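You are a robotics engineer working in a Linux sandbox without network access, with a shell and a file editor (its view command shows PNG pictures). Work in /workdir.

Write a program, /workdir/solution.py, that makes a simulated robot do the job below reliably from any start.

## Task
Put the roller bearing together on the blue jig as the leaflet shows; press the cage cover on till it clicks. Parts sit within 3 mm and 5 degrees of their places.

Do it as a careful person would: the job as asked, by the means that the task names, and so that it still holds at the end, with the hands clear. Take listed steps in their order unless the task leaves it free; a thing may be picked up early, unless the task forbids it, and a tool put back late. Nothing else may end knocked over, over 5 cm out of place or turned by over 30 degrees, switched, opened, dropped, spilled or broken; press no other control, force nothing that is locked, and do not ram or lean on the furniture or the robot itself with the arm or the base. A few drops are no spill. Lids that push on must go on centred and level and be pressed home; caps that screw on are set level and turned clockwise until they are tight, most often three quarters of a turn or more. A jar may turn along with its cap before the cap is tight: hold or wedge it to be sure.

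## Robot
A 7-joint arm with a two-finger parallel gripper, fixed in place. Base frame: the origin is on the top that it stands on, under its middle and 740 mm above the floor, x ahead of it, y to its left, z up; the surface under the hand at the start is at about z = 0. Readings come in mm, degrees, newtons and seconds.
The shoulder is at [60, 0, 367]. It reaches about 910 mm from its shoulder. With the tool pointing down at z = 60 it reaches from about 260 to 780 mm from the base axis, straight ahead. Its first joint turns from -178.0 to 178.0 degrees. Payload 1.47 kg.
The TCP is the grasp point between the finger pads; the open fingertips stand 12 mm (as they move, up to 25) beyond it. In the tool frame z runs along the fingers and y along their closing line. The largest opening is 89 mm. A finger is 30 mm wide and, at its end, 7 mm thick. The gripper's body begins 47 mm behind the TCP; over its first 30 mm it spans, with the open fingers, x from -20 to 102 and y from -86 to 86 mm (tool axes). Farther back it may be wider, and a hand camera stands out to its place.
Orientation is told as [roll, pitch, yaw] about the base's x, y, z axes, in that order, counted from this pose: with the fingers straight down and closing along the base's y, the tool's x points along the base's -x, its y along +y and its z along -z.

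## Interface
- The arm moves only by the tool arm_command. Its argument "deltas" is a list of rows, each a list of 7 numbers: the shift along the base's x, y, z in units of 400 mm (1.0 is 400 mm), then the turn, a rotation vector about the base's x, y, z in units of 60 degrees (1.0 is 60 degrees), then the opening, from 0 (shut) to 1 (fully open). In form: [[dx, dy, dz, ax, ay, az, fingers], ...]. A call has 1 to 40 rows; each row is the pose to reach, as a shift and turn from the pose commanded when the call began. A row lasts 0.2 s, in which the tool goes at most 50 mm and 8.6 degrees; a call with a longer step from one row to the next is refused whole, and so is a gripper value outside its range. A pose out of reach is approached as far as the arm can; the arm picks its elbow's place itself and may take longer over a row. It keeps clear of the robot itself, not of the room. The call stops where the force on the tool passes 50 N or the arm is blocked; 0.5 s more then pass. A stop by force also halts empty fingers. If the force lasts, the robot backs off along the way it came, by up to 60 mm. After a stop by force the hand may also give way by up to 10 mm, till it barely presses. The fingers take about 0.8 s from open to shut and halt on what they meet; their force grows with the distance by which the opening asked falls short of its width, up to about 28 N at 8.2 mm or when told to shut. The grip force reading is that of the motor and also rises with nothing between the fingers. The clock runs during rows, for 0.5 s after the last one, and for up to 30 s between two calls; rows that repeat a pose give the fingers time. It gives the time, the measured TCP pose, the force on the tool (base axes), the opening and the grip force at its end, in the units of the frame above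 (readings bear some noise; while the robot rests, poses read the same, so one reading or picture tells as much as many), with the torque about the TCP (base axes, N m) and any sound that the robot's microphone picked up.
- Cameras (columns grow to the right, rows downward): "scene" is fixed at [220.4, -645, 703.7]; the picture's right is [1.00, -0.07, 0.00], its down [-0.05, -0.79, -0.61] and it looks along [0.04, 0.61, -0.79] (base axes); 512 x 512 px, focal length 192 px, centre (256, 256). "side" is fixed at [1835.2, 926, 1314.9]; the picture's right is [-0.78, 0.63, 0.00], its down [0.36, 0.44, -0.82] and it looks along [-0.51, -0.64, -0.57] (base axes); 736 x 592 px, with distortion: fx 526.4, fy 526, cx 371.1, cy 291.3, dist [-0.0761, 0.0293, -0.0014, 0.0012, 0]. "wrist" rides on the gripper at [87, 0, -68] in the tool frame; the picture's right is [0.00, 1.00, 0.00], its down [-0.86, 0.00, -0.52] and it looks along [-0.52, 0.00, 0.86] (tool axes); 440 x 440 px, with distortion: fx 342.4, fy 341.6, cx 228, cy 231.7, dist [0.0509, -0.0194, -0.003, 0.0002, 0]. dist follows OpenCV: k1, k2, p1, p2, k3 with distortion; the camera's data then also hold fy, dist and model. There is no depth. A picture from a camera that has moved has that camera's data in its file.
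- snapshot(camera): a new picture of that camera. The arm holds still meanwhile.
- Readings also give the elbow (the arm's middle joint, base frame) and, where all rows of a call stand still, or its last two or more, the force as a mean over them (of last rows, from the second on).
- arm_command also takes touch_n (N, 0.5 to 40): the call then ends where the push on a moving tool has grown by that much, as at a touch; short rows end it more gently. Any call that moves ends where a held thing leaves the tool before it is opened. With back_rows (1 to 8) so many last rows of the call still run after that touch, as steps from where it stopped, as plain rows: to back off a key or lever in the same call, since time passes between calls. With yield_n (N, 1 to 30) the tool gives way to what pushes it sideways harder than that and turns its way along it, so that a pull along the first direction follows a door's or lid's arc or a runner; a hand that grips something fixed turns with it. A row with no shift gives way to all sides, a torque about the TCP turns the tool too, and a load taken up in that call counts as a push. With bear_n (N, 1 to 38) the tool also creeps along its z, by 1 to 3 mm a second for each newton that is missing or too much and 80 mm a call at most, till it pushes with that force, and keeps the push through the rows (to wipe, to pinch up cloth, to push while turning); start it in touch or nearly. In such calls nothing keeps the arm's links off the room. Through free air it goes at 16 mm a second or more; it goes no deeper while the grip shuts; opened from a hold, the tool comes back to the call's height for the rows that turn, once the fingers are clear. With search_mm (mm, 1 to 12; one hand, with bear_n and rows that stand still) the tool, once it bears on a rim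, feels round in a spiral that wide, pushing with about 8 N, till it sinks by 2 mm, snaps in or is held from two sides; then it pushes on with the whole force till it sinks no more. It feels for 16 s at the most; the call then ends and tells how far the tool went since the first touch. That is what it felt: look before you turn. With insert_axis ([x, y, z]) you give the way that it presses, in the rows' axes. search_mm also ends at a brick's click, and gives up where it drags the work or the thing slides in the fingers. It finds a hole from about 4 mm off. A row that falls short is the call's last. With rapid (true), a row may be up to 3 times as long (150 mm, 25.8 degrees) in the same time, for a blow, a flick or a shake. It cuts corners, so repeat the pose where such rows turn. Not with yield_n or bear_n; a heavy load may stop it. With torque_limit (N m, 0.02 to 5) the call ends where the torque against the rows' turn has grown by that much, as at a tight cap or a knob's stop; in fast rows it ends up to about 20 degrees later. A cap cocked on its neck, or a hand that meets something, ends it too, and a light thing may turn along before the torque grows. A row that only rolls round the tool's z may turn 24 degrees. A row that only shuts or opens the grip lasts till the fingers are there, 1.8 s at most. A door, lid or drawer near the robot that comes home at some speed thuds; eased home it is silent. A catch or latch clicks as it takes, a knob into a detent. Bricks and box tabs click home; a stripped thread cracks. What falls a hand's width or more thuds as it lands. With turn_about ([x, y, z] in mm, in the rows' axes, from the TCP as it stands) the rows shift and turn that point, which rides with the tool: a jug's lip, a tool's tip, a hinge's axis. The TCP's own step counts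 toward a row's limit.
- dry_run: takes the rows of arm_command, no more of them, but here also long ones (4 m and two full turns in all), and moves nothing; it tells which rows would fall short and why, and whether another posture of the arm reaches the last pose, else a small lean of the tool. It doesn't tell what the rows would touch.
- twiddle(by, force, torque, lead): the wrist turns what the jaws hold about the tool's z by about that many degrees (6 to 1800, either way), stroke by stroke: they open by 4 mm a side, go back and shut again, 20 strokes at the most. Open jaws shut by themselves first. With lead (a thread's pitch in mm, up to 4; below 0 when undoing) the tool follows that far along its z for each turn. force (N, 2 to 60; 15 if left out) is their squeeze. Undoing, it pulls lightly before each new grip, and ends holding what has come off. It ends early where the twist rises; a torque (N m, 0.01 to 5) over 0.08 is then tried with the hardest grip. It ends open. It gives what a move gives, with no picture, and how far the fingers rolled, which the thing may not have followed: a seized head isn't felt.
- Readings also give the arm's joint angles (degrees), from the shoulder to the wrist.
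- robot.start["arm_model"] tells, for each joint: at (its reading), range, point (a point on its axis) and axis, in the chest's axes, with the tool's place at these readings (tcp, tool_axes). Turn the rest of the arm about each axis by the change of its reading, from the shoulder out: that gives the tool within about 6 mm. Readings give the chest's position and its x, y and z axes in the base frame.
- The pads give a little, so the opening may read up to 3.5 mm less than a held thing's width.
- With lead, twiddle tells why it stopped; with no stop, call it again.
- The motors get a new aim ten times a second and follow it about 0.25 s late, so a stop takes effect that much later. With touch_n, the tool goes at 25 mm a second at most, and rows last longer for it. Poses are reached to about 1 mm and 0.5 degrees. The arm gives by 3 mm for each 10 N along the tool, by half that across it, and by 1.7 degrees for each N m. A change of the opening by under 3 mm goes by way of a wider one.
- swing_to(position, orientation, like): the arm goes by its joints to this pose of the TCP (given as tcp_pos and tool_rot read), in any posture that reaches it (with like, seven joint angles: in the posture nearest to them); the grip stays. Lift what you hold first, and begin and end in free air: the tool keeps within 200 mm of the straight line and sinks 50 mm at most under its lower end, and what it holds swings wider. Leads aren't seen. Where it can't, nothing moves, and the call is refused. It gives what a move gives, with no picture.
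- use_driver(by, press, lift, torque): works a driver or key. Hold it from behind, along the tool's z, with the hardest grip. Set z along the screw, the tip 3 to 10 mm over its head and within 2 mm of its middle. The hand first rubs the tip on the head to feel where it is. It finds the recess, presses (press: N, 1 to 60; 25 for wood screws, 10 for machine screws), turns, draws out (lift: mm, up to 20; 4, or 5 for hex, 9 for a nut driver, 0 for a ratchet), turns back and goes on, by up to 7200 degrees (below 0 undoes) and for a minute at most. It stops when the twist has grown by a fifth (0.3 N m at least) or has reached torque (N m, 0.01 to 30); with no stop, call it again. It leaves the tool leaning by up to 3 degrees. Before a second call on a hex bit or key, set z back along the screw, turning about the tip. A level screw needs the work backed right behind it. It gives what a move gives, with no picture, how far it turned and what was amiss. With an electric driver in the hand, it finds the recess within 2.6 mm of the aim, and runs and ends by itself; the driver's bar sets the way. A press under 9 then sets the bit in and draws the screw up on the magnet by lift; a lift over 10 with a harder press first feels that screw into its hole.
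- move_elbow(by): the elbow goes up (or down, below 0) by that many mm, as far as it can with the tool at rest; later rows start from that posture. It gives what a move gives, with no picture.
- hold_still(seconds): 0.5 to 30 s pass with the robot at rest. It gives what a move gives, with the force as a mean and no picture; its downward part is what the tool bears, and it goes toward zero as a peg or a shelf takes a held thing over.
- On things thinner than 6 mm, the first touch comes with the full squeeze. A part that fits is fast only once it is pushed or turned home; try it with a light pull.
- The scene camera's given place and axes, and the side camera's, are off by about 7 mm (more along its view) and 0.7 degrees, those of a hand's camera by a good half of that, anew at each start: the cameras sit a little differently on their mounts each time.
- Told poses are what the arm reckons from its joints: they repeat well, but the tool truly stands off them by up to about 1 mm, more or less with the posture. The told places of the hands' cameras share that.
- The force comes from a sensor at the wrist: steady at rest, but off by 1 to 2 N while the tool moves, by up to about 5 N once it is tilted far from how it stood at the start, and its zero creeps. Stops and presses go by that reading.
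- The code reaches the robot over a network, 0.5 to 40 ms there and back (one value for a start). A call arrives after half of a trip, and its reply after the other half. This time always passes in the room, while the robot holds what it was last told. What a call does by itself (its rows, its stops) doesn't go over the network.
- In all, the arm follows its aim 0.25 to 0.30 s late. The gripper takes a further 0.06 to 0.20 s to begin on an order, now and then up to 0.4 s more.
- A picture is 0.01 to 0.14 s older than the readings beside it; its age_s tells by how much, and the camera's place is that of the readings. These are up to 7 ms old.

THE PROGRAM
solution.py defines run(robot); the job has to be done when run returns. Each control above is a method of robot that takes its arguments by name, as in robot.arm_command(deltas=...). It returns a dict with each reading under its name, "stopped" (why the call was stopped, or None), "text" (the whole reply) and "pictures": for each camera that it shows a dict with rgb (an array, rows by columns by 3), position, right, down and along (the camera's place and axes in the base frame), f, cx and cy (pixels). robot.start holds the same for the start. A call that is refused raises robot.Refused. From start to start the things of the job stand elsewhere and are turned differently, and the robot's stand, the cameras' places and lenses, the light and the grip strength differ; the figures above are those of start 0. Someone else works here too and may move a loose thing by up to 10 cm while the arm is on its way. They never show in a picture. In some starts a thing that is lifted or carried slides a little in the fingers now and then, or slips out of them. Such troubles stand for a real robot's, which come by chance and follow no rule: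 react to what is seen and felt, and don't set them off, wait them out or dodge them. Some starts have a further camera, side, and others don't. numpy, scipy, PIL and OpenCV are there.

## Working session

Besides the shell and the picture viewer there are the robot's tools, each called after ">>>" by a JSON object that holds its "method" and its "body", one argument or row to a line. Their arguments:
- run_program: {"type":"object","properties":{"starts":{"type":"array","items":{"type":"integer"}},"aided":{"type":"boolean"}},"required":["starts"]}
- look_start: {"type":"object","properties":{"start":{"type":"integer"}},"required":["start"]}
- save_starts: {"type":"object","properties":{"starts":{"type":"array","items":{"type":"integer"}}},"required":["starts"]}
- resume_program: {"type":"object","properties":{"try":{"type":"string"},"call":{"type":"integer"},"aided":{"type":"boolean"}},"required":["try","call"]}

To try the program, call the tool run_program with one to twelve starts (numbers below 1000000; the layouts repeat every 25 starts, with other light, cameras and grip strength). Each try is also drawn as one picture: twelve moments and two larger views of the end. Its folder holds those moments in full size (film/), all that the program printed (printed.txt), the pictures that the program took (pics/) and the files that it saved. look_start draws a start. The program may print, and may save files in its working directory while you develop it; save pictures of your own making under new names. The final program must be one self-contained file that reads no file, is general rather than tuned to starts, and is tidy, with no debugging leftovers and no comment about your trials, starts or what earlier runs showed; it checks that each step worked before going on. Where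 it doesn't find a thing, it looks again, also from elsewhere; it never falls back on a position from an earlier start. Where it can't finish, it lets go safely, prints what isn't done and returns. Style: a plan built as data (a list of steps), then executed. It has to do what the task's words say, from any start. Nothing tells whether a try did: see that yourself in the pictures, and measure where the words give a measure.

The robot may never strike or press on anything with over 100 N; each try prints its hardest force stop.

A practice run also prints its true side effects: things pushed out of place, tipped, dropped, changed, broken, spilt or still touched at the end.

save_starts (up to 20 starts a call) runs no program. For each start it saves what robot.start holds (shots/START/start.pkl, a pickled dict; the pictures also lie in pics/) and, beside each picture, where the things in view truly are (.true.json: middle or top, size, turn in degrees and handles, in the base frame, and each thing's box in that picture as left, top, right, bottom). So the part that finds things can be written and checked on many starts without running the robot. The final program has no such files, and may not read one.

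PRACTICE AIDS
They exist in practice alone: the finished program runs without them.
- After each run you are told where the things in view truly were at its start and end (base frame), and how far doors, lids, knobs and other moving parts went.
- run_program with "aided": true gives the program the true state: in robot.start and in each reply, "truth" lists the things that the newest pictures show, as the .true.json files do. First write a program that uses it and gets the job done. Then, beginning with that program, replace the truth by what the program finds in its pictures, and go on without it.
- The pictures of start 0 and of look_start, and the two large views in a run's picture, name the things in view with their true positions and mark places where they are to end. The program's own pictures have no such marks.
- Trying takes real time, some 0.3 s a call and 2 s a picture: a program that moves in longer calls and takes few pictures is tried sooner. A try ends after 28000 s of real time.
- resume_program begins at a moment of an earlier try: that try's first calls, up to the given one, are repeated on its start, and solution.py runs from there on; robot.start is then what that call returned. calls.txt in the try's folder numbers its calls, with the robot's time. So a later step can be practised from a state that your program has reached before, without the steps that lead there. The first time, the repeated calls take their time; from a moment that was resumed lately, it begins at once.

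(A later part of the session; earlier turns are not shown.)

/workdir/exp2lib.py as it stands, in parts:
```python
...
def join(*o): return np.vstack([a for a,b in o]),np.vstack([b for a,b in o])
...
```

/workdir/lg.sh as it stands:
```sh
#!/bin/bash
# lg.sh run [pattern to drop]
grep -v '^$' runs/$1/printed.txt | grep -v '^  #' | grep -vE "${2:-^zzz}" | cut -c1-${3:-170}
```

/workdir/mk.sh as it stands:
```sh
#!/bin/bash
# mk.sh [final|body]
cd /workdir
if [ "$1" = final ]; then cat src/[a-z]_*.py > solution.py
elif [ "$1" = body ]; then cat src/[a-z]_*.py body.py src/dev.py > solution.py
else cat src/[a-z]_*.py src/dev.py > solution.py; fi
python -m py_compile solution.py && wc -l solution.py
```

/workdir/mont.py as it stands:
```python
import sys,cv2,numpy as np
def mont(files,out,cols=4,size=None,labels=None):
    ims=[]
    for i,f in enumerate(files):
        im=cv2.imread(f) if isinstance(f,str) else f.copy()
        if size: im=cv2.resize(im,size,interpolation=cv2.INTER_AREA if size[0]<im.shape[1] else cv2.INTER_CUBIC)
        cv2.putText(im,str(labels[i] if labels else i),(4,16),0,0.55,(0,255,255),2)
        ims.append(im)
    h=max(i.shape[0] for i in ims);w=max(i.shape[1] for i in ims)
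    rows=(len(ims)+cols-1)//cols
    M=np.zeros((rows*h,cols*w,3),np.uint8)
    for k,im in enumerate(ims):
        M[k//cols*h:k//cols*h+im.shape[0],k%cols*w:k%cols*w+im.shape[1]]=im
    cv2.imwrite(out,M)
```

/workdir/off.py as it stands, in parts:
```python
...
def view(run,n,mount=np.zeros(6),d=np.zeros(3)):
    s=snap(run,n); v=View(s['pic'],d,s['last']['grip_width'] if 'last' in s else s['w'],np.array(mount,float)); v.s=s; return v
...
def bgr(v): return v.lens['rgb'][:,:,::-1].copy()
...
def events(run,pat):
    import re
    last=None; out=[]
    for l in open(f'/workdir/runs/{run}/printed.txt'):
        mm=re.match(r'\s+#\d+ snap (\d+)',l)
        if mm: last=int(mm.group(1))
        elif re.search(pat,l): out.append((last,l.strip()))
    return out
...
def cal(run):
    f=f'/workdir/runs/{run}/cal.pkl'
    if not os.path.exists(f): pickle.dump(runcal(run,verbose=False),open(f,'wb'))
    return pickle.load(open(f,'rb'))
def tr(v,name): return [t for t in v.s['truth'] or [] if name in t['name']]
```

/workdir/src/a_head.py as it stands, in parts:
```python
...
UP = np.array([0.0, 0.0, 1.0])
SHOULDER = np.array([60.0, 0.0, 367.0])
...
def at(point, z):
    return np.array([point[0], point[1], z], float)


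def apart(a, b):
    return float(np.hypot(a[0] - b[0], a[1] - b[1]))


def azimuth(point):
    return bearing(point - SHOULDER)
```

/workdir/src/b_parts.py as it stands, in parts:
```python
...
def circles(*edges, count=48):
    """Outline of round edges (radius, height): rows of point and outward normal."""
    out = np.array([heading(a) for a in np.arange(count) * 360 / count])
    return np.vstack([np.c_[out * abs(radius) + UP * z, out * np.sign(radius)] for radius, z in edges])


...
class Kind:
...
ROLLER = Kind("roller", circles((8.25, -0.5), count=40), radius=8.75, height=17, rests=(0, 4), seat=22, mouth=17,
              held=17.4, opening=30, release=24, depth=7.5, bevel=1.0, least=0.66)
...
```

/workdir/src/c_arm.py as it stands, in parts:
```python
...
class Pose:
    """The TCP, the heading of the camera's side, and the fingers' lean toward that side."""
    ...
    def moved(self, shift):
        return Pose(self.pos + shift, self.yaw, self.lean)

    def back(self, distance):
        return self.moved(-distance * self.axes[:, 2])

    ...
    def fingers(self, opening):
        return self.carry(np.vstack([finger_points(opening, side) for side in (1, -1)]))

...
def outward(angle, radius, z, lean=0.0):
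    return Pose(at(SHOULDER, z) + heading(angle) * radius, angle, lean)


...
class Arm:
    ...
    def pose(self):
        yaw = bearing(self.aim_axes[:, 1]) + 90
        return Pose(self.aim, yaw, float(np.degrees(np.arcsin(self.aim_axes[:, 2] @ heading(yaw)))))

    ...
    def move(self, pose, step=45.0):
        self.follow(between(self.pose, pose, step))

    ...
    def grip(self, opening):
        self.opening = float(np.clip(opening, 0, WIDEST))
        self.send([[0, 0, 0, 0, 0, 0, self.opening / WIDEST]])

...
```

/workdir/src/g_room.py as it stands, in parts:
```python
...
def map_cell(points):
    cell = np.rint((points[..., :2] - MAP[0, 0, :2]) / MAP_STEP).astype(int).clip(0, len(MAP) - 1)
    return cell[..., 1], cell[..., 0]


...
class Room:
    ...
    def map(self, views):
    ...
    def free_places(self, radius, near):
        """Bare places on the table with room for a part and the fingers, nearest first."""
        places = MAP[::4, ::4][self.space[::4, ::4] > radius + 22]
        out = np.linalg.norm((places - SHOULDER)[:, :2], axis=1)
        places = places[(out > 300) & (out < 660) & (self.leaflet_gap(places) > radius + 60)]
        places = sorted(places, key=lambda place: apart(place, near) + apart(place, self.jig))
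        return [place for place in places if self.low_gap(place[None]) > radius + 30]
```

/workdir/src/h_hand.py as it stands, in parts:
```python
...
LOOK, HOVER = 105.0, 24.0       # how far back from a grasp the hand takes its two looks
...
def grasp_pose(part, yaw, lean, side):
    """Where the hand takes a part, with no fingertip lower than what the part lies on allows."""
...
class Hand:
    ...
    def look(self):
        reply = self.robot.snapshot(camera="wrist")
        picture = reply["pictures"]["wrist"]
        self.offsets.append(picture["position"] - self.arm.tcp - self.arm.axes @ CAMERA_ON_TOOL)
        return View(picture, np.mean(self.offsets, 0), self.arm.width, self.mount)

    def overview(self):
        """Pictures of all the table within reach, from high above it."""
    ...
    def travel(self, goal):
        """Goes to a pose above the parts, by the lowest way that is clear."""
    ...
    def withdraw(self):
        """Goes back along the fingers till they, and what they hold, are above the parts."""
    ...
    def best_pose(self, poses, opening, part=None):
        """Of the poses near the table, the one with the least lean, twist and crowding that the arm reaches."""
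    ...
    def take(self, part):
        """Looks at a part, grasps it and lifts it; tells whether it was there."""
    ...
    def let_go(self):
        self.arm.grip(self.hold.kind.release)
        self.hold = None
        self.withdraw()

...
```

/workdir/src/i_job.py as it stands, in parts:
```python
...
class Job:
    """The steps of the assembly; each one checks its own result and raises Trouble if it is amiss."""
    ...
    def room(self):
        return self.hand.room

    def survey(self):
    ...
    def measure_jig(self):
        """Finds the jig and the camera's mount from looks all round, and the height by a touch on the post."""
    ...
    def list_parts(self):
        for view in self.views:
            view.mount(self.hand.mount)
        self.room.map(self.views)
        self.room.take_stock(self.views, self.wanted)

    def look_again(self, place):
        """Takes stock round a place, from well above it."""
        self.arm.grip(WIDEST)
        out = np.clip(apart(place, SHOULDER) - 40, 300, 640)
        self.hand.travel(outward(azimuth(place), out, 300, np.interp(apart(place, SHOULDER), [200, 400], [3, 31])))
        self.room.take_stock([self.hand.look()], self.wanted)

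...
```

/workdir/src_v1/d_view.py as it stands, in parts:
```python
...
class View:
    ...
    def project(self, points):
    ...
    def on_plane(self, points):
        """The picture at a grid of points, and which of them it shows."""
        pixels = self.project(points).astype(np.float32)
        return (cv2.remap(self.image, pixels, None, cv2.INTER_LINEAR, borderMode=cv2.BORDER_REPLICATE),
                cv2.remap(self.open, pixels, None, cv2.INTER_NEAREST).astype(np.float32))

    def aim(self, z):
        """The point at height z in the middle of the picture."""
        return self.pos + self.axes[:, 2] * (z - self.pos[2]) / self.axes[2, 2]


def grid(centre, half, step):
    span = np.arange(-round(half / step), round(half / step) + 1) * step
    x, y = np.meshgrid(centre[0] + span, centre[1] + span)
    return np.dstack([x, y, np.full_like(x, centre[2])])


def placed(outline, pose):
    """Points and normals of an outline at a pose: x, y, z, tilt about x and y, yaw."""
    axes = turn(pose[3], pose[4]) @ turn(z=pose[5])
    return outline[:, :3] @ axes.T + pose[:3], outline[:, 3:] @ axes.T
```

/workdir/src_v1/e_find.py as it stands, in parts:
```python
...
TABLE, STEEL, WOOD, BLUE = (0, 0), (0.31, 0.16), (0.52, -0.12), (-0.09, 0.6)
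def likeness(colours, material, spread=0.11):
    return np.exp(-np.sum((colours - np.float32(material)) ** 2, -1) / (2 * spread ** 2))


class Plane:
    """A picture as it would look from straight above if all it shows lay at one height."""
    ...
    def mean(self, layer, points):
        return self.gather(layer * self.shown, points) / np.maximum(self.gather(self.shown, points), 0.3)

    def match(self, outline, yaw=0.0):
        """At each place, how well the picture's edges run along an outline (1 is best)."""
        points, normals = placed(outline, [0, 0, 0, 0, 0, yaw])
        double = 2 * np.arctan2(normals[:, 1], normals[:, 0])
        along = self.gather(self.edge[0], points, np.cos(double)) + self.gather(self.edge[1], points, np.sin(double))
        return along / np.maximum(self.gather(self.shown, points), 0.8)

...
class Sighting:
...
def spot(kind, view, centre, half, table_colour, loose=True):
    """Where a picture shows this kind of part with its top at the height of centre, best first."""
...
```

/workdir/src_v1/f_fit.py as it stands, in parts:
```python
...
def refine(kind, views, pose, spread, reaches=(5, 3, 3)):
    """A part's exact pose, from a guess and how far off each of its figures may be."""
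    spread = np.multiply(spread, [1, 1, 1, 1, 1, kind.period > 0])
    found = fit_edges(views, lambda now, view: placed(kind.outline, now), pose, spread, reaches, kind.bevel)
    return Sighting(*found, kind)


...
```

```bash
cd /workdir; grep -h "left the tool\|leaves the tool\|held thing" runs/020*/printed.txt | grep -v '^  #' | head -3; grep -h "held" runs/020_start8/printed.txt | head -4 | cut -c1-260
cat > body.py <<'E'
def _body(robot):
    job=Job(robot); job.survey(); job.measure_jig(); job.list_parts(); hand=job.hand; a=job.arm; room=job.room
    rng=np.random.default_rng(int(room.jig[0]*100))
    parts=[p for p in room.parts if p.kind is ROLLER and 290<apart(p.top,SHOULDER)<700]
    for k,p in enumerate(parts[:6]):
        try:
            if not hand.take(p): continue
            places=room.free_places(12,rng.uniform([200,-300,0],[700,500,0]))
            pl=places[int(rng.integers(len(places)))]
            yaw=azimuth(pl)+rng.uniform(-40,40)
            hand.travel(Pose(at(pl,100),yaw,0)); hand.travel(Pose(at(pl,70),yaw,58)); 
            P=Pose(at(pl,70),yaw,58); P=P.moved(UP*(2-P.fingers(30)[:,2].min())); a.move(P,10)
            hand.let_go(); hand.travel(Pose(at(pl,100),yaw,0))
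            room.space[map_cell(grid(pl,60,5))]=0
        except Trouble as e:
            print('T',e); hand.hold=None; a.grip(30); hand.withdraw()
    vs=hand.overview(); print('OVERVIEW END')
    T={}
    for i in range(3):
        hand.travel(outward(-50+50*i,400,350,15))
        for t in robot.snapshot(camera='wrist')['truth']:
            if 'roller' in t['name'] and t['tilt']>30: T[tuple(t['centre'])]=t
    for t in T.values():
        c=np.array(t['centre'],float)
        try:
            job.look_again(c); a.grip(30)
            for rep in range(2):
                part=Sighting(np.r_[c[:2],17.5,0,0,0],1,ROLLER)
                opts=[(y,l,0) for y in rng.uniform(0,360,5) for l in ((-18,) if rep else (0,10,26))]
                i=hand.best_pose([grasp_pose(part,*o) for o in opts],30,part)
                if i is None: continue
                hand.travel(grasp_pose(part,*opts[i]).back(LOOK)); hand.look()
                a.move(grasp_pose(part,*opts[i]).back(HOVER+4),25); hand.look(); print('PAIR',t); hand.withdraw()
        except Trouble as e: print('T',e)
E
./mk.sh body
```

```text
X large outer ring 1 ['T the arm stopped on its way: stopped in row 1: the held thing left the tool; the commanded pose is now the measured one']
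  #141 arm_c 4  t185.8 [644.4 177.4 51.6] [-0.1 0.2 -150.1] F[-0.2 0.3 0.1] w0.0 g2.3 J[11 50 6 91 -8 39 -8] stopped in row 4: the held thing left the tool; the commanded pose is  
  #447 arm_c 5  t622.8 [572.0 416.4 51.1] [0.2 -0.1 -150.0] F[-0.2 0.0 0.6] w0.0 g21.3 J[33 60 9 73 -11 48 15] stopped in row 5: the held thing left the tool; the commanded pose is  
  #448 arm_c 5  t623.5 [571.9 416.3 51.1] [0.2 0.0 -150.0] F[-0.2 -0.2 0.2] w0.0 g20.4 J[33 60 9 73 -11 48 15] stopped in row 1: the held thing left the tool; the commanded pose is  
X large outer ring 1 ['T the arm stopped on its way: stopped in row 1: the held thing left the tool; the commanded pose is now the measured one']
1237 solution.py
```

>>> {"method": "run_program", "body": {
  "starts": [200,206,214,220],
  "aided": true
}}

```text
start 200: the program ran to its end; ended at 183 s after 142 calls; force stops 0; side effects: none; picture: runs/021_start200/film.png
truly, at the start (base frame, mm): flat steel ring middle [342.0, 58.0, 21.0], turned -166.0 degrees; pronged cage middle [683.0, 149.0, 11.0], turned 43.0 degrees; ribbed inner ring middle [472.0, -74.0, 11.0], turned -85.0 degrees; large outer ring middle [429.0, -281.0, 14.0], turned -41.0 degrees; bearing roller middle [443.0, 250.0, 9.0], turned 141.0 degrees; bearing roller middle [617.0, 483.0, 9.0], turned 20.0 degrees; bearing roller middle [399.0, 187.0, 9.0], turned 133.0 degrees; bearing roller middle [615.0, 38.0, 9.0], turned -5.0 degrees; bearing roller middle [827.0, 205.0, 9.0], turned 84.0 degrees; bearing roller middle [771.0, 276.0, 9.0], turned -79.0 degrees; bearing roller middle [579.0, 61.0, 9.0], turned 32.0 degrees; bearing roller middle [596.0, 303.0, 13.0], turned 133.0 degrees; cage cover middle [230.0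, 30.0, 20.0], turned -166.0 degrees; leaflet middle [729.0, -124.0, 133.0], turned -136.0 degrees; ring rest middle [279.0, 42.0, 9.0], turned -166.0 degrees
truly, at the end (base frame, mm): flat steel ring middle [342.0, 58.0, 21.0], turned -166.0 degrees; pronged cage middle [683.0, 149.0, 11.0], turned 43.0 degrees; ribbed inner ring middle [472.0, -74.0, 11.0], turned -85.0 degrees; large outer ring middle [429.0, -281.0, 14.0], turned -41.0 degrees; bearing roller middle [443.0, 250.0, 9.0], turned 141.0 degrees; bearing roller middle [617.0, 483.0, 9.0], turned 20.0 degrees; bearing roller middle [418.0, 374.0, 9.0], turned 162.0 degrees; bearing roller middle [405.0, -39.0, 9.0], turned 101.0 degrees; bearing roller middle [827.0, 205.0, 9.0], turned 84.0 degrees; bearing roller middle [771.0, 276.0, 9.0], turned -79.0 degrees; bearing roller middle [579.0, 61.0, 9.0], turned 32.0 degrees; bearing roller middle [417.0, 495.0, 9.0], turned 153.0 degrees; cage cover middle [230.0, 30.0, 20.0], turned -166.0 degrees; ring rest middle [279.0, 42.0, 9.0], turned -166.0 degrees; leaflet middle [729.0, -124.0, 133.0], turned -136.0 degrees

start 206: the program ran to its end; ended at 391 s after 327 calls; force stops 0; side effects: none; picture: runs/021_start206/film.png
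truly, at the start (base frame, mm): flat steel ring middle [628.0, 228.0, 21.0], turned -4.0 degrees; pronged cage middle [252.0, 364.0, 11.0], turned 0.0 degrees; ribbed inner ring middle [448.0, 436.0, 11.0], turned 91.0 degrees; large outer ring middle [676.0, 377.0, 14.0], turned 20.0 degrees; bearing roller middle [173.0, 395.0, 9.0], turned 94.0 degrees; bearing roller middle [356.0, 146.0, 9.0], turned 140.0 degrees; bearing roller middle [188.0, 254.0, 13.0], turned -15.0 degrees; bearing roller middle [521.0, 374.0, 9.0], turned -84.0 degrees; bearing roller middle [332.0, 364.0, 9.0], turned -27.0 degrees; cage cover middle [742.0, 221.0, 20.0], turned -4.0 degrees; shallow tray middle [225.0, 243.0, 6.0], turned 0.0 degrees; leaflet middle [466.0, 599.0, 133.0], turned -2.0 degrees
truly, at the end (base frame, mm): flat steel ring middle [628.0, 228.0, 21.0], turned -4.0 degrees; pronged cage middle [252.0, 364.0, 11.0], turned 0.0 degrees; ribbed inner ring middle [448.0, 436.0, 11.0], turned 91.0 degrees; large outer ring middle [676.0, 377.0, 14.0], turned 20.0 degrees; bearing roller middle [39.0, 531.0, 9.0], turned 149.0 degrees; bearing roller middle [484.0, 24.0, 9.0], turned 118.0 degrees; bearing roller middle [142.0, 510.0, 9.0], turned 134.0 degrees; bearing roller middle [188.0, 254.0, 13.0], turned -15.0 degrees; bearing roller middle [358.0, 132.0, 9.0], turned -27.0 degrees; cage cover middle [742.0, 221.0, 20.0], turned -4.0 degrees; shallow tray middle [225.0, 243.0, 6.0], turned 0.0 degrees; leaflet middle [466.0, 599.0, 133.0], turned -2.0 degrees

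start 214: the program ran to its end; ended at 168 s after 124 calls; force stops 0; side effects: none; picture: runs/021_start214/film.png
truly, at the start (base frame, mm): flat steel ring middle [444.0, -325.0, 21.0], turned -21.0 degrees; pronged cage middle [414.0, 62.0, 11.0], turned -34.0 degrees; ribbed inner ring middle [623.0, -174.0, 11.0], turned 50.0 degrees; large outer ring middle [724.0, -273.0, 14.0], turned 143.0 degrees; bearing roller middle [338.0, -27.0, 13.0], turned 108.0 degrees; bearing roller middle [508.0, -32.0, 9.0], turned 171.0 degrees; bearing roller middle [392.0, 214.0, 9.0], turned 100.0 degrees; bearing roller middle [351.0, 173.0, 9.0], turned 171.0 degrees; bearing roller middle [249.0, -249.0, 9.0], turned -76.0 degrees; bearing roller middle [234.0, -1.0, 13.0], turned 67.0 degrees; cage cover middle [551.0, -365.0, 20.0], turned -21.0 degrees; ring rest middle [505.0, -347.0, 9.0], turned -21.0 degrees
truly, at the end (base frame, mm): flat steel ring middle [444.0, -325.0, 21.0], turned -21.0 degrees; pronged cage middle [414.0, 62.0, 11.0], turned -34.0 degrees; ribbed inner ring middle [623.0, -174.0, 11.0], turned 50.0 degrees; large outer ring middle [724.0, -273.0, 14.0], turned 143.0 degrees; bearing roller middle [338.0, -27.0, 13.0], turned 108.0 degrees; bearing roller middle [508.0, -32.0, 9.0], turned 171.0 degrees; bearing roller middle [392.0, 214.0, 9.0], turned 100.0 degrees; bearing roller middle [348.0, 274.0, 11.0], turned -156.0 degrees; bearing roller middle [351.0, 173.0, 9.0], turned 171.0 degrees; bearing roller middle [249.0, -249.0, 9.0], turned -76.0 degrees; bearing roller middle [234.0, -1.0, 13.0], turned 67.0 degrees; cage cover middle [551.0, -365.0, 20.0], turned -21.0 degrees; shallow tray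 middle [274.0, -1.0, 6.0], turned -53.0 degrees; leaflet middle [673.0, 104.0, 133.0], turned -46.0 degrees

start 220: the program ran to its end; ended at 381 s after 445 calls; force stops 0; side effects: none; picture: runs/021_start220/film.png
truly, at the start (base frame, mm): flat steel ring middle [322.0, -101.0, 21.0], turned -120.0 degrees; pronged cage middle [643.0, 66.0, 11.0], turned -135.0 degrees; ribbed inner ring middle [577.0, -31.0, 11.0], turned -112.0 degrees; large outer ring middle [360.0, -337.0, 14.0], turned 139.0 degrees; bearing roller middle [615.0, 201.0, 13.0], turned 34.0 degrees; bearing roller middle [738.0, 263.0, 9.0], turned -93.0 degrees; bearing roller middle [776.0, 120.0, 9.0], turned -88.0 degrees; bearing roller middle [514.0, 356.0, 9.0], turned 47.0 degrees; bearing roller middle [679.0, 156.0, 9.0], turned 86.0 degrees; bearing roller middle [545.0, 318.0, 9.0], turned 142.0 degrees; bearing roller middle [380.0, -27.0, 9.0], turned -124.0 degrees; bearing roller middle [398.0, 195.0, 9.0], turned 124.0 degrees; cage cover middle [265.0, -201.0, 20.0], turned -120.0 degrees; ring rest middle [290.0, -157.0, 9.0], turned -120.0 degrees; leaflet middle [665.0, -175.0, 133.0], turned -134.0 degrees
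truly, at the end (base frame, mm): flat steel ring middle [322.0, -101.0, 21.0], turned -120.0 degrees; pronged cage middle [643.0, 66.0, 11.0], turned -135.0 degrees; ribbed inner ring middle [577.0, -31.0, 11.0], turned -112.0 degrees; large outer ring middle [360.0, -337.0, 14.0], turned 139.0 degrees; bearing roller middle [738.0, 263.0, 9.0], turned -93.0 degrees; bearing roller middle [776.0, 120.0, 9.0], turned -88.0 degrees; bearing roller middle [243.0, -348.0, 9.0], turned -120.0 degrees; bearing roller middle [661.0, 170.0, 9.0], turned 14.0 degrees; bearing roller middle [531.0, 329.0, 9.0], turned -153.0 degrees; bearing roller middle [476.0, 315.0, 9.0], turned -20.0 degrees; cage cover middle [265.0, -201.0, 20.0], turned -120.0 degrees; shallow tray middle [581.0, 217.0, 6.0], turned -132.0 degrees
```

```bash
cd /workdir; for s in 200 206 214 220; do echo $s; ./lg.sh 021_start$s "pin" 260; done; grep -v '^$' runs/021_start200/printed.txt | tail -22 | cut -c1-230
```

```text
200
T the arm stopped on its way: out of reach
EXCEPTION Traceback (most recent call last):
  File "solution.py", line 1183, in _body
    hand.let_go(); hand.travel(Pose(at(pl,100),yaw,0))
    ~~~~~~~~~~~^^
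  File "solution.py", line 888, in let_go
    self.withdraw()
    ~~~~~~~~~~~~~^^
  File "solution.py", line 798, in withdraw
    self.arm.follow(between(pose, raised, 6) + between(raised, clear, 14))
    ~~~~~~~~~~~~~~~^^^^^^^^^^^^^^^^^^^^^^^^^^^^^^^^^^^^^^^^^^^^^^^^^^^^^^^
  File "solution.py", line 261, in follow
    raise Trouble(f"the arm stopped on its way: {self.reading['stopped'] or 'out of reach'}")
<run_path>.Trouble: the arm stopped on its way: out of reach
During handling of the above exception, another exception occurred:
Traceback (most recent call last):
  File "solution.py", line 1233, in run
    (_body if '_body' in globals() else _real_run)(_Spy(robot))
    ~~~~~~~~~~~~~~~~~~~~~~~~~~~~~~~~~~~~~~~~~~~~~~^^^^^^^^^^^^^
  File "solution.py", line 1186, in _body
    print('T',e); hand.hold=None; a.grip(30); hand.withdraw()
                                              ~~~~~~~~~~~~~^^
  File "solution.py", line 798, in withdraw
    self.arm.follow(between(pose, raised, 6) + between(raised, clear, 14))
    ~~~~~~~~~~~~~~~^^^^^^^^^^^^^^^^^^^^^^^^^^^^^^^^^^^^^^^^^^^^^^^^^^^^^^^
  File "solution.py", line 261, in follow
    raise Trouble(f"the arm stopped on its way: {self.reading['stopped'] or 'out of reach'}")
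<run_path>.Trouble: the arm stopped on its way: out of reach
cpu 28.8
206
OVERVIEW END
PAIR {'name': 'bearing roller', 'centre': [484.0, 24.0, 9.0], 'size': [18.0, 18.0, 17.0], 'yaw': 118.0, 'tilt': 90, 'foot_top_z': [-2.0, 19.0]}
PAIR {'name': 'bearing roller', 'centre': [484.0, 24.0, 9.0], 'size': [18.0, 18.0, 17.0], 'yaw': 118.0, 'tilt': 90, 'foot_top_z': [-2.0, 19.0]}
PAIR {'name': 'bearing roller', 'centre': [665.0, 138.0, 9.0], 'size': [18.0, 18.0, 17.0], 'yaw': -90.0, 'tilt': 90, 'foot_top_z': [-3.0, 20.0]}
PAIR {'name': 'bearing roller', 'centre': [665.0, 138.0, 9.0], 'size': [18.0, 18.0, 17.0], 'yaw': -90.0, 'tilt': 90, 'foot_top_z': [-3.0, 20.0]}
PAIR {'name': 'bearing roller', 'centre': [358.0, 132.0, 9.0], 'size': [18.0, 18.0, 17.0], 'yaw': -27.0, 'tilt': 90, 'foot_top_z': [-3.0, 21.0]}
PAIR {'name': 'bearing roller', 'centre': [358.0, 132.0, 9.0], 'size': [18.0, 18.0, 17.0], 'yaw': -27.0, 'tilt': 90, 'foot_top_z': [-3.0, 21.0]}
PAIR {'name': 'bearing roller', 'centre': [142.0, 510.0, 9.0], 'size': [18.0, 18.0, 17.0], 'yaw': 134.0, 'tilt': 90, 'foot_top_z': [-4.0, 21.0]}
PAIR {'name': 'bearing roller', 'centre': [142.0, 510.0, 9.0], 'size': [18.0, 18.0, 17.0], 'yaw': 134.0, 'tilt': 90, 'foot_top_z': [-4.0, 21.0]}
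cpu 37.4
214
T the arm stopped on its way: out of reach
EXCEPTION Traceback (most recent call last):
  File "solution.py", line 1183, in _body
    hand.let_go(); hand.travel(Pose(at(pl,100),yaw,0))
    ~~~~~~~~~~~^^
  File "solution.py", line 888, in let_go
    self.withdraw()
    ~~~~~~~~~~~~~^^
  File "solution.py", line 798, in withdraw
    self.arm.follow(between(pose, raised, 6) + between(raised, clear, 14))
    ~~~~~~~~~~~~~~~^^^^^^^^^^^^^^^^^^^^^^^^^^^^^^^^^^^^^^^^^^^^^^^^^^^^^^^
  File "solution.py", line 261, in follow
    raise Trouble(f"the arm stopped on its way: {self.reading['stopped'] or 'out of reach'}")
<run_path>.Trouble: the arm stopped on its way: out of reach
During handling of the above exception, another exception occurred:
Traceback (most recent call last):
  File "solution.py", line 1233, in run
    (_body if '_body' in globals() else _real_run)(_Spy(robot))
    ~~~~~~~~~~~~~~~~~~~~~~~~~~~~~~~~~~~~~~~~~~~~~~^^^^^^^^^^^^^
  File "solution.py", line 1186, in _body
    print('T',e); hand.hold=None; a.grip(30); hand.withdraw()
                                              ~~~~~~~~~~~~~^^
  File "solution.py", line 798, in withdraw
    self.arm.follow(between(pose, raised, 6) + between(raised, clear, 14))
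    ~~~~~~~~~~~~~~~^^^^^^^^^^^^^^^^^^^^^^^^^^^^^^^^^^^^^^^^^^^^^^^^^^^^^^^
  File "solution.py", line 261, in follow
    raise Trouble(f"the arm stopped on its way: {self.reading['stopped'] or 'out of reach'}")
<run_path>.Trouble: the arm stopped on its way: out of reach
cpu 29.4
220
T there is no clear way for the hand
T there is no clear way for the hand
T there is no clear way for the hand
OVERVIEW END
PAIR {'name': 'bearing roller', 'centre': [131.0, -395.0, 9.0], 'size': [18.0, 18.0, 17.0], 'yaw': -3.0, 'tilt': 90, 'foot_top_z': [-2.0, 19.0]}
PAIR {'name': 'bearing roller', 'centre': [131.0, -395.0, 9.0], 'size': [18.0, 18.0, 17.0], 'yaw': -3.0, 'tilt': 90, 'foot_top_z': [-2.0, 19.0]}
PAIR {'name': 'bearing roller', 'centre': [243.0, -348.0, 9.0], 'size': [18.0, 18.0, 17.0], 'yaw': -120.0, 'tilt': 90, 'foot_top_z': [-1.0, 18.0]}
PAIR {'name': 'bearing roller', 'centre': [243.0, -348.0, 9.0], 'size': [18.0, 18.0, 17.0], 'yaw': -120.0, 'tilt': 90, 'foot_top_z': [-1.0, 18.0]}
PAIR {'name': 'bearing roller', 'centre': [661.0, 170.0, 9.0], 'size': [18.0, 18.0, 17.0], 'yaw': 14.0, 'tilt': 90, 'foot_top_z': [-1.0, 19.0]}
PAIR {'name': 'bearing roller', 'centre': [661.0, 170.0, 9.0], 'size': [18.0, 18.0, 17.0], 'yaw': 14.0, 'tilt': 90, 'foot_top_z': [-1.0, 19.0]}
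PAIR {'name': 'bearing roller', 'centre': [531.0, 329.0, 9.0], 'size': [18.0, 18.0, 17.0], 'yaw': -153.0, 'tilt': 90, 'foot_top_z': [-3.0, 20.0]}
PAIR {'name': 'bearing roller', 'centre': [531.0, 329.0, 9.0], 'size': [18.0, 18.0, 17.0], 'yaw': -153.0, 'tilt': 90, 'foot_top_z': [-3.0, 20.0]}
PAIR {'name': 'bearing roller', 'centre': [476.0, 315.0, 9.0], 'size': [18.0, 18.0, 17.0], 'yaw': -20.0, 'tilt': 90, 'foot_top_z': [-1.0, 19.0]}
PAIR {'name': 'bearing roller', 'centre': [476.0, 315.0, 9.0], 'size': [18.0, 18.0, 17.0], 'yaw': -20.0, 'tilt': 90, 'foot_top_z': [-1.0, 19.0]}
cpu 39.2
    ~~~~~~~~~~~~~^^
  File "solution.py", line 798, in withdraw
    self.arm.follow(between(pose, raised, 6) + between(raised, clear, 14))
    ~~~~~~~~~~~~~~~^^^^^^^^^^^^^^^^^^^^^^^^^^^^^^^^^^^^^^^^^^^^^^^^^^^^^^^
  File "solution.py", line 261, in follow
    raise Trouble(f"the arm stopped on its way: {self.reading['stopped'] or 'out of reach'}")
<run_path>.Trouble: the arm stopped on its way: out of reach
During handling of the above exception, another exception occurred:
Traceback (most recent call last):
  File "solution.py", line 1233, in run
    (_body if '_body' in globals() else _real_run)(_Spy(robot))
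    ~~~~~~~~~~~~~~~~~~~~~~~~~~~~~~~~~~~~~~~~~~~~~~^^^^^^^^^^^^^
  File "solution.py", line 1186, in _body
    print('T',e); hand.hold=None; a.grip(30); hand.withdraw()
                                              ~~~~~~~~~~~~~^^
  File "solution.py", line 798, in withdraw
    self.arm.follow(between(pose, raised, 6) + between(raised, clear, 14))
    ~~~~~~~~~~~~~~~^^^^^^^^^^^^^^^^^^^^^^^^^^^^^^^^^^^^^^^^^^^^^^^^^^^^^^^
  File "solution.py", line 261, in follow
    raise Trouble(f"the arm stopped on its way: {self.reading['stopped'] or 'out of reach'}")
<run_path>.Trouble: the arm stopped on its way: out of reach
cpu 28.8
```

```bash
cd /workdir; cat > t17.py <<'E'
from off import *
ims=[];L=[]
for run in ('021_start206','021_start220'):
    d,J,m,tc=cal(run)
    for n,l in events(run,'PAIR'):
        t=eval(l[5:]); c=np.array(t['centre'],float)
        for k in (n-1,n):
            v=view(run,k,m,d); p=v.project(c[None])[0]
            h=int(25*342/np.linalg.norm(v.pos-c))
            im=cv2.getRectSubPix(bgr(v),(2*h,2*h),tuple(map(float,p))); ims.append(cv2.resize(im,(200,200),interpolation=cv2.INTER_CUBIC)); L.append(f'{k}')
mont(ims,'v/a.png',8,labels=L)
E
python t17.py
```

```text
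(no output)
```

View /workdir/v/a.png

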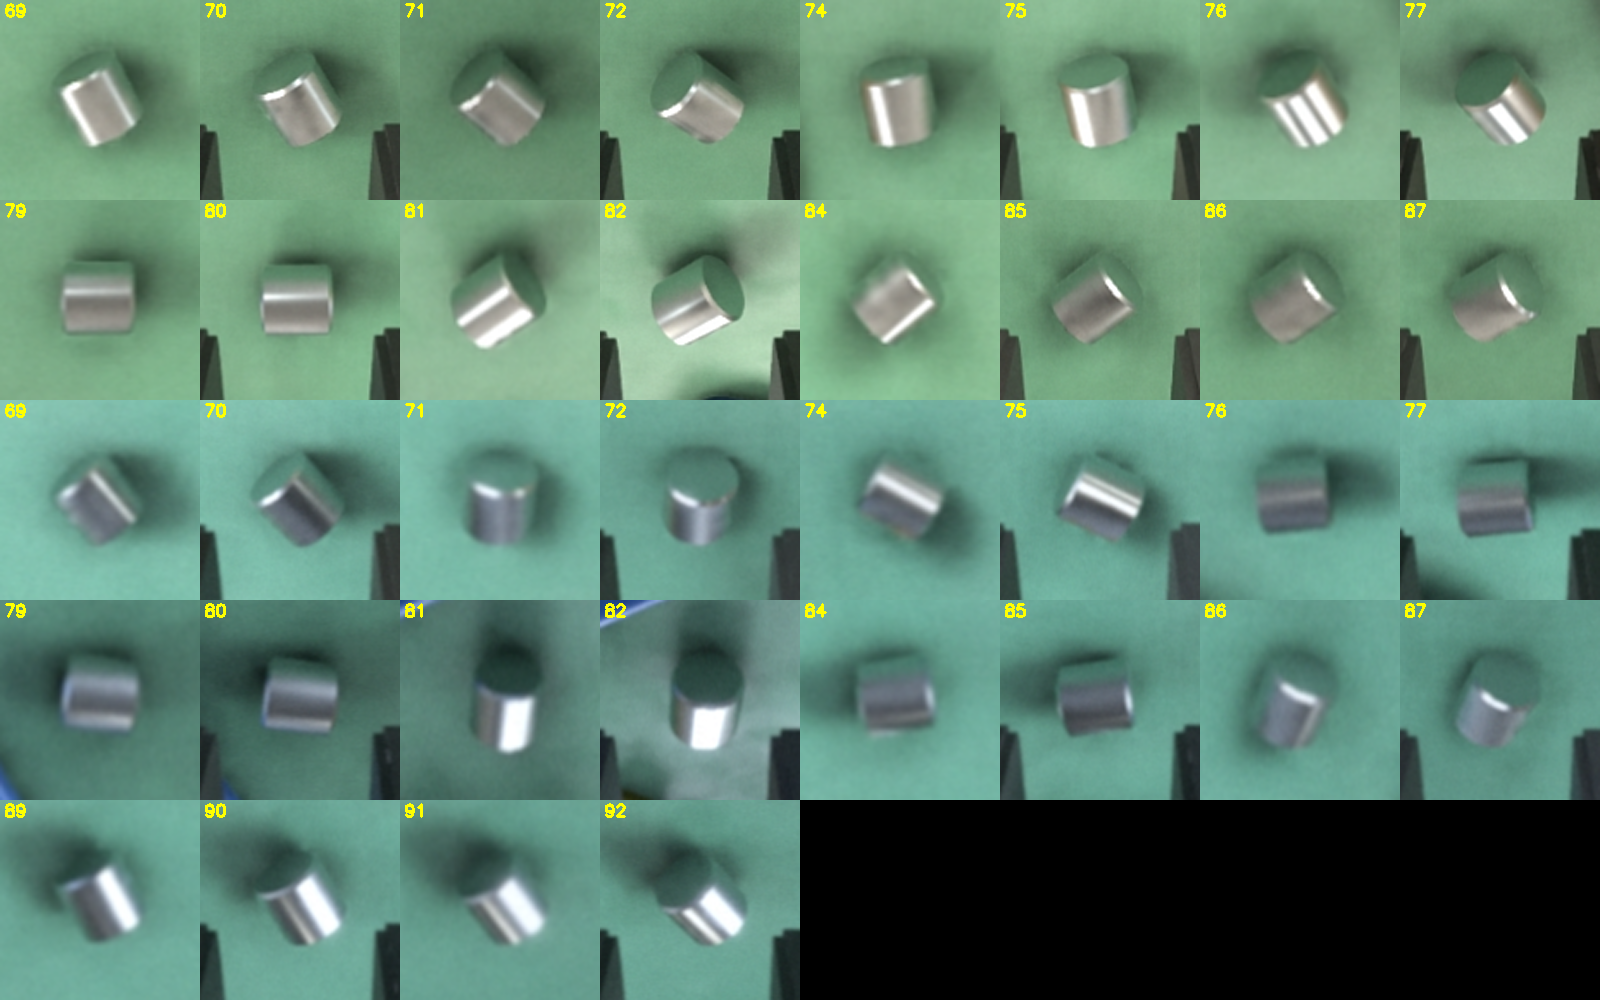

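```bash
cd /workdir; cat > t18.py <<'E'
from off import *
def barrel():
    a=np.radians(np.linspace(-38,38,8))
    ends=[[s*8.2,8.75*np.sin(t),8.75*np.cos(t)-8.75,s,0,0] for s in (1,-1) for t in a]
    sides=[[x,s*6.4,-2.6,0,s,0] for s in (1,-1) for x in np.linspace(-7,7,10)]
    return np.array(ends+sides,float)
LY=Kind("lying",barrel(),radius=12,height=17.5,rests=(0,4),seat=0,mouth=0,held=17.4,opening=30,release=24,depth=12,period=180,bevel=0.0)
def feat(v,c,tc):
    pl=Plane(v,at(c,c[2]+7.5),32); steel=likeness(pl.image[...,1:]-tc,STEEL)
    sc=pl.mean(steel,circles((2,0),(5,0),(7,0)))-pl.mean(steel,circles((13,0)))
    sc*=np.linalg.norm(pl.points[...,:2]-c[:2],axis=2)<12
    cell=np.unravel_index(sc.argmax(),sc.shape)
    st=[pl.mean(e,circles((1.5,0),(3,0),(4.5,0),count=16))[cell] for e in pl.edge]
    yaw=np.degrees(np.arctan2(st[1],st[0]))/2+90
    ms=[pl.match(LY.outline,y) for y in range(0,180,10)]
    ms=np.array(ms)*(np.linalg.norm(pl.points[...,:2]-c[:2],axis=2)<12); k=np.unravel_index(ms.argmax(),ms.shape)
    up=spot(ROLLER,v,at(c,c[2]+8.5),10,tc)
    upm=(pl.match(ROLLER.outline)*(np.linalg.norm(pl.points[...,:2]-c[:2],axis=2)<12)).max()
    f=refine(LY,[v],np.r_[pl.points[cell][:2],c[2]+8.75,0,0,yaw],[2,2,0,0,0,8])
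    g=refine(ROLLER,[v],np.r_[pl.points[cell][:2],c[2]+8.5,0,0,0],[2,2,0,0,0,0])
    face,_=v.on_plane(placed(circles((2,0),(4,0),(6,0)),g.pose)[0][None])
    return dict(blob=sc.max(),off=pl.points[cell][:2]-c[:2],stripe=np.hypot(*st),yaw=yaw,rect=ms.max(),ryaw=k[0]*10,up=upm,nup=len(up),fl=f.score,foff=f.pose[:2]-c[:2],fyaw=f.pose[5],fu=g.score,std=face[0].std(0).sum())
def show(t,F): print(t,' '.join(f'{k}={np.round(x,2)}' for k,x in F.items()))
if __name__=='__main__':
  for run in ('021_start206','021_start220'):
    d,J,m,tc=cal(run)
    for n,l in events(run,'PAIR'):
        t=eval(l[5:]); c=np.array(t['centre'],float)
        for k in (n-1,n): show(f"{k} {t['yaw']%180}",feat(view(run,k,m,d),c,tc))
  print('UPRIGHT')
  R=[]
  for run in ('017_start0','017_start3','017_start5','017_start17','021_start206','021_start220'):
    d,J,m,tc=cal(run)
    for n,l in events(run,'pin roller'):
        for k in (n-1,n):
            v=view(run,k,m,d); c=min((np.array(t['centre'],float) for t in tr(v,'roller')),key=lambda c:apart(c,v.aim(17)))
            R.append(feat(v,c,tc))
  for k in ('blob','stripe','rect','up','fl','fu','std'): print(k,np.percentile([r[k] for r in R],[0,5,50,95,100]))
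E
python t18.py
```

```text
69 118.0 blob=0.8999999761581421 off=[1.22 0.  ] stripe=0.3100000023841858 yaw=30.399999618530273 rect=0.8299999833106995 ryaw=30 up=0.6100000143051147 nup=0 fl=1.0 foff=[0.93 0.62] fyaw=27.02 fu=0.68 std=0.11999999731779099
70 118.0 blob=0.9300000071525574 off=[ 1.24 -0.83] stripe=0.23000000417232513 yaw=22.079999923706055 rect=0.7699999809265137 ryaw=30 up=0.5799999833106995 nup=0 fl=0.69 foff=[ 1.71 -0.24] fyaw=26.63 fu=0.78 std=0.07999999821186066
71 118.0 blob=0.9399999976158142 off=[ 2.44 -1.83] stripe=0.20000000298023224 yaw=28.149999618530273 rect=0.75 ryaw=30 up=0.5699999928474426 nup=0 fl=0.94 foff=[ 1.94 -0.24] fyaw=28.84 fu=0.82 std=0.05999999865889549
72 118.0 blob=0.949999988079071 off=[ 3.72 -2.48] stripe=0.05999999865889549 yaw=18.790000915527344 rect=0.5600000023841858 ryaw=30 up=0.49000000953674316 nup=0 fl=0.31 foff=[ 3.43 -3.55] fyaw=20.17 fu=0.8 std=0.05000000074505806
74 90.0 blob=0.8999999761581421 off=[0.   0.61] stripe=0.46000000834465027 yaw=178.9499969482422 rect=0.8199999928474426 ryaw=0 up=0.6100000143051147 nup=0 fl=0.89 foff=[ 0.4 -0.4] fyaw=179.96 fu=0.8 std=0.12999999523162842
75 90.0 blob=0.8899999856948853 off=[0.83 0.41] stripe=0.3700000047683716 yaw=178.24000549316406 rect=0.75 ryaw=0 up=0.5600000023841858 nup=0 fl=0.86 foff=[ 0.96 -0.5 ] fyaw=178.66 fu=0.72 std=0.12999999523162842
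76 90.0 blob=0.8500000238418579 off=[-0.61  3.06] stripe=0.8100000023841858 yaw=0.17000000178813934 rect=0.7099999785423279 ryaw=0 up=0.5 nup=0 fl=0.94 foff=[-0.91  1.92] fyaw=1.45 fu=0.62 std=0.12999999523162842
77 90.0 blob=0.8399999737739563 off=[-1.25  3.33] stripe=0.6000000238418579 yaw=179.92999267578125 rect=0.4699999988079071 ryaw=0 up=0.4000000059604645 nup=0 fl=0.42 foff=[-1.95  4.86] fyaw=187.01 fu=0.72 std=0.15000000596046448
79 153.0 blob=0.8899999856948853 off=[ 1.82 -0.61] stripe=0.5400000214576721 yaw=63.540000915527344 rect=0.7799999713897705 ryaw=60 up=0.6700000166893005 nup=1 fl=0.89 foff=[ 1.69 -0.4 ] fyaw=62.95 fu=0.7 std=0.11999999731779099
80 153.0 blob=0.9200000166893005 off=[ 2.06 -1.23] stripe=0.3799999952316284 yaw=63.83000183105469 rect=0.7400000095367432 ryaw=60 up=0.5899999737739563 nup=0 fl=0.86 foff=[ 3.14 -1.01] fyaw=61.02 fu=0.78 std=0.12999999523162842
81 153.0 blob=0.8600000143051147 off=[ 1.83 -0.61] stripe=0.6600000262260437 yaw=63.790000915527344 rect=0.75 ryaw=60 up=0.47999998927116394 nup=0 fl=0.89 foff=[ 0.34 -0.04] fyaw=60.41 fu=0.7 std=0.14000000059604645
82 153.0 blob=0.8100000023841858 off=[ 3.31 -1.24] stripe=0.4000000059604645 yaw=57.349998474121094 rect=0.6600000262260437 ryaw=60 up=0.49000000953674316 nup=0 fl=0.58 foff=[ 1.79 -1.06] fyaw=46.32 fu=0.8 std=0.11999999731779099
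84 134.0 blob=0.8999999761581421 off=[-1.82  1.82] stripe=0.23999999463558197 yaw=45.619998931884766 rect=0.8199999928474426 ryaw=40 up=0.6200000047683716 nup=0 fl=0.92 foff=[-1.19  1.62] fyaw=41.86 fu=0.75 std=0.11999999731779099
85 134.0 blob=0.9300000071525574 off=[-2.06  2.06] stripe=0.2199999988079071 yaw=37.63999938964844 rect=0.7799999713897705 ryaw=40 up=0.5799999833106995 nup=0 fl=0.61 foff=[-1.03  1.9 ] fyaw=39.91 fu=0.6 std=0.09000000357627869
86 134.0 blob=0.9200000166893005 off=[-2.44  3.05] stripe=0.12999999523162842 yaw=43.599998474121094 rect=0.7400000095367432 ryaw=40 up=0.6000000238418579 nup=0 fl=0.89 foff=[-1.08  2.38] fyaw=40.94 fu=0.82 std=0.05999999865889549
87 134.0 blob=0.9399999976158142 off=[-2.48  4.13] stripe=0.15000000596046448 yaw=22.889999389648438 rect=0.5600000023841858 ryaw=40 up=0.49000000953674316 nup=0 fl=0.47 foff=[-1.35  3.17] fyaw=24.81 fu=0.7 std=0.07999999821186066
69 177.0 blob=0.8500000238418579 off=[-0.62 -1.24] stripe=0.3700000047683716 yaw=83.55999755859375 rect=0.7599999904632568 ryaw=90 up=0.5299999713897705 nup=0 fl=0.97 foff=[ 0.48 -1.39] fyaw=87.02 fu=0.75 std=0.15000000596046448
70 177.0 blob=0.8500000238418579 off=[-0.84 -0.84] stripe=0.49000000953674316 yaw=88.4000015258789 rect=0.7599999904632568 ryaw=90 up=0.5199999809265137 nup=0 fl=0.86 foff=[-0.31 -1.26] fyaw=90.01 fu=0.8 std=0.15000000596046448
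71 177.0 blob=0.8399999737739563 off=[ 0.62 -1.24] stripe=0.38999998569488525 yaw=96.38999938964844 rect=0.6399999856948853 ryaw=90 up=0.5199999809265137 nup=0 fl=0.86 foff=[ 0.12 -1.91] fyaw=89.95 fu=0.7 std=0.11999999731779099
72 177.0 blob=0.8299999833106995 off=[ 0.43 -1.71] stripe=0.5199999809265137 yaw=92.80999755859375 rect=0.46000000834465027 ryaw=90 up=0.3799999952316284 nup=0 fl=0.78 foff=[ 0.36 -2.09] fyaw=88.33 fu=0.7 std=0.18000000715255737
74 60.0 blob=0.8199999928474426 off=[ 0.   -2.49] stripe=0.6399999856948853 yaw=151.27999877929688 rect=0.7200000286102295 ryaw=150 up=0.5899999737739563 nup=0 fl=0.86 foff=[ 0.12 -1.98] fyaw=150.52 fu=0.68 std=0.2199999988079071
75 60.0 blob=0.8299999833106995 off=[-0.42 -2.97] stripe=0.6600000262260437 yaw=153.9499969482422 rect=0.7400000095367432 ryaw=150 up=0.5299999713897705 nup=0 fl=0.92 foff=[ 0.26 -2.04] fyaw=150.87 fu=0.75 std=0.25
76 60.0 blob=0.8799999952316284 off=[-1.87 -4.35] stripe=0.41999998688697815 yaw=150.08999633789062 rect=0.7200000286102295 ryaw=150 up=0.6899999976158142 nup=1 fl=0.69 foff=[-1.19 -3.48] fyaw=144.44 fu=0.78 std=0.10999999940395355
77 60.0 blob=0.9399999976158142 off=[-1.71 -4.69] stripe=0.25 yaw=150.33999633789062 rect=0.6100000143051147 ryaw=150 up=0.5400000214576721 nup=0 fl=0.72 foff=[-3.04 -5.21] fyaw=145.47 fu=0.5 std=0.10999999940395355
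79 14.0 blob=0.9200000166893005 off=[3.1 0. ] stripe=0.6200000047683716 yaw=106.94999694824219 rect=0.7799999713897705 ryaw=110 up=0.6200000047683716 nup=0 fl=0.89 foff=[2.04 0.7 ] fyaw=108.07 fu=0.57 std=0.12999999523162842
80 14.0 blob=0.949999988079071 off=[3.38 0.85] stripe=0.46000000834465027 yaw=103.18000030517578 rect=0.7400000095367432 ryaw=110 up=0.550000011920929 nup=0 fl=0.75 foff=[2.19 0.73] fyaw=106.6 fu=0.72 std=0.12999999523162842
81 14.0 blob=0.7599999904632568 off=[1.24 0.62] stripe=0.6299999952316284 yaw=102.2300033569336 rect=0.6600000262260437 ryaw=100 up=0.5400000214576721 nup=0 fl=0.81 foff=[1.21 0.63] fyaw=103.35 fu=0.68 std=0.2199999988079071
82 14.0 blob=0.46000000834465027 off=[1.27 0.85] stripe=0.25999999046325684 yaw=102.05000305175781 rect=0.5099999904632568 ryaw=100 up=0.46000000834465027 nup=0 fl=0.78 foff=[1.26 0.14] fyaw=101.59 fu=0.88 std=0.1899999976158142
84 27.0 blob=0.8600000143051147 off=[1.86 1.24] stripe=0.44999998807907104 yaw=114.44000244140625 rect=0.7099999785423279 ryaw=120 up=0.6399999856948853 nup=0 fl=0.83 foff=[1.78 0.81] fyaw=115.89 fu=0.62 std=0.10999999940395355
85 27.0 blob=0.8999999761581421 off=[2.55 1.28] stripe=0.27000001072883606 yaw=113.1500015258789 rect=0.7099999785423279 ryaw=110 up=0.5799999833106995 nup=0 fl=0.67 foff=[1.53 0.51] fyaw=114.76 fu=0.75 std=0.10999999940395355
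86 27.0 blob=0.8500000238418579 off=[1.87 0.  ] stripe=0.23999999463558197 yaw=122.12999725341797 rect=0.6700000166893005 ryaw=110 up=0.550000011920929 nup=0 fl=0.89 foff=[1.61 0.14] fyaw=115.21 fu=0.78 std=0.10999999940395355
87 27.0 blob=0.8999999761581421 off=[2.56 0.43] stripe=0.14000000059604645 yaw=127.44999694824219 rect=0.5400000214576721 ryaw=120 up=0.5 nup=0 fl=0.44 foff=[2.79 1.2 ] fyaw=122.29 fu=0.72 std=0.09000000357627869
89 160.0 blob=0.8299999833106995 off=[2.48 0.  ] stripe=0.7599999904632568 yaw=68.26000213623047 rect=0.7599999904632568 ryaw=70 up=0.5699999928474426 nup=0 fl=1.0 foff=[1.84 0.71] fyaw=68.96 fu=0.7 std=0.25999999046325684
90 160.0 blob=0.800000011920929 off=[2.96 0.42] stripe=0.6200000047683716 yaw=69.22000122070312 rect=0.7200000286102295 ryaw=70 up=0.49000000953674316 nup=0 fl=0.56 foff=[2.73 0.1 ] fyaw=70.26 fu=0.7 std=0.23999999463558197
91 160.0 blob=0.8299999833106995 off=[4.36 0.62] stripe=0.6600000262260437 yaw=69.44999694824219 rect=0.699999988079071 ryaw=80 up=0.5 nup=0 fl=0.53 foff=[ 3.45 -0.13] fyaw=74.23 fu=0.62 std=0.1599999964237213
92 160.0 blob=0.800000011920929 off=[ 4.25 -0.42] stripe=0.5699999928474426 yaw=69.83000183105469 rect=0.6100000143051147 ryaw=80 up=0.4699999988079071 nup=0 fl=0.56 foff=[ 3.6  -0.24] fyaw=74.68 fu=0.52 std=0.15000000596046448
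UPRIGHT
blob [0.67 0.84 0.96 0.98 0.98]
stripe [0.   0.   0.01 0.04 0.7 ]
rect [0.42 0.43 0.48 0.53 0.74]
up [0.6  0.83 0.89 0.93 0.95]
fl [0.28 0.36 0.44 0.56 0.92]
fu [0.65 0.88 1.   1.   1.  ]
std [0.01 0.01 0.02 0.06 0.2 ]
```

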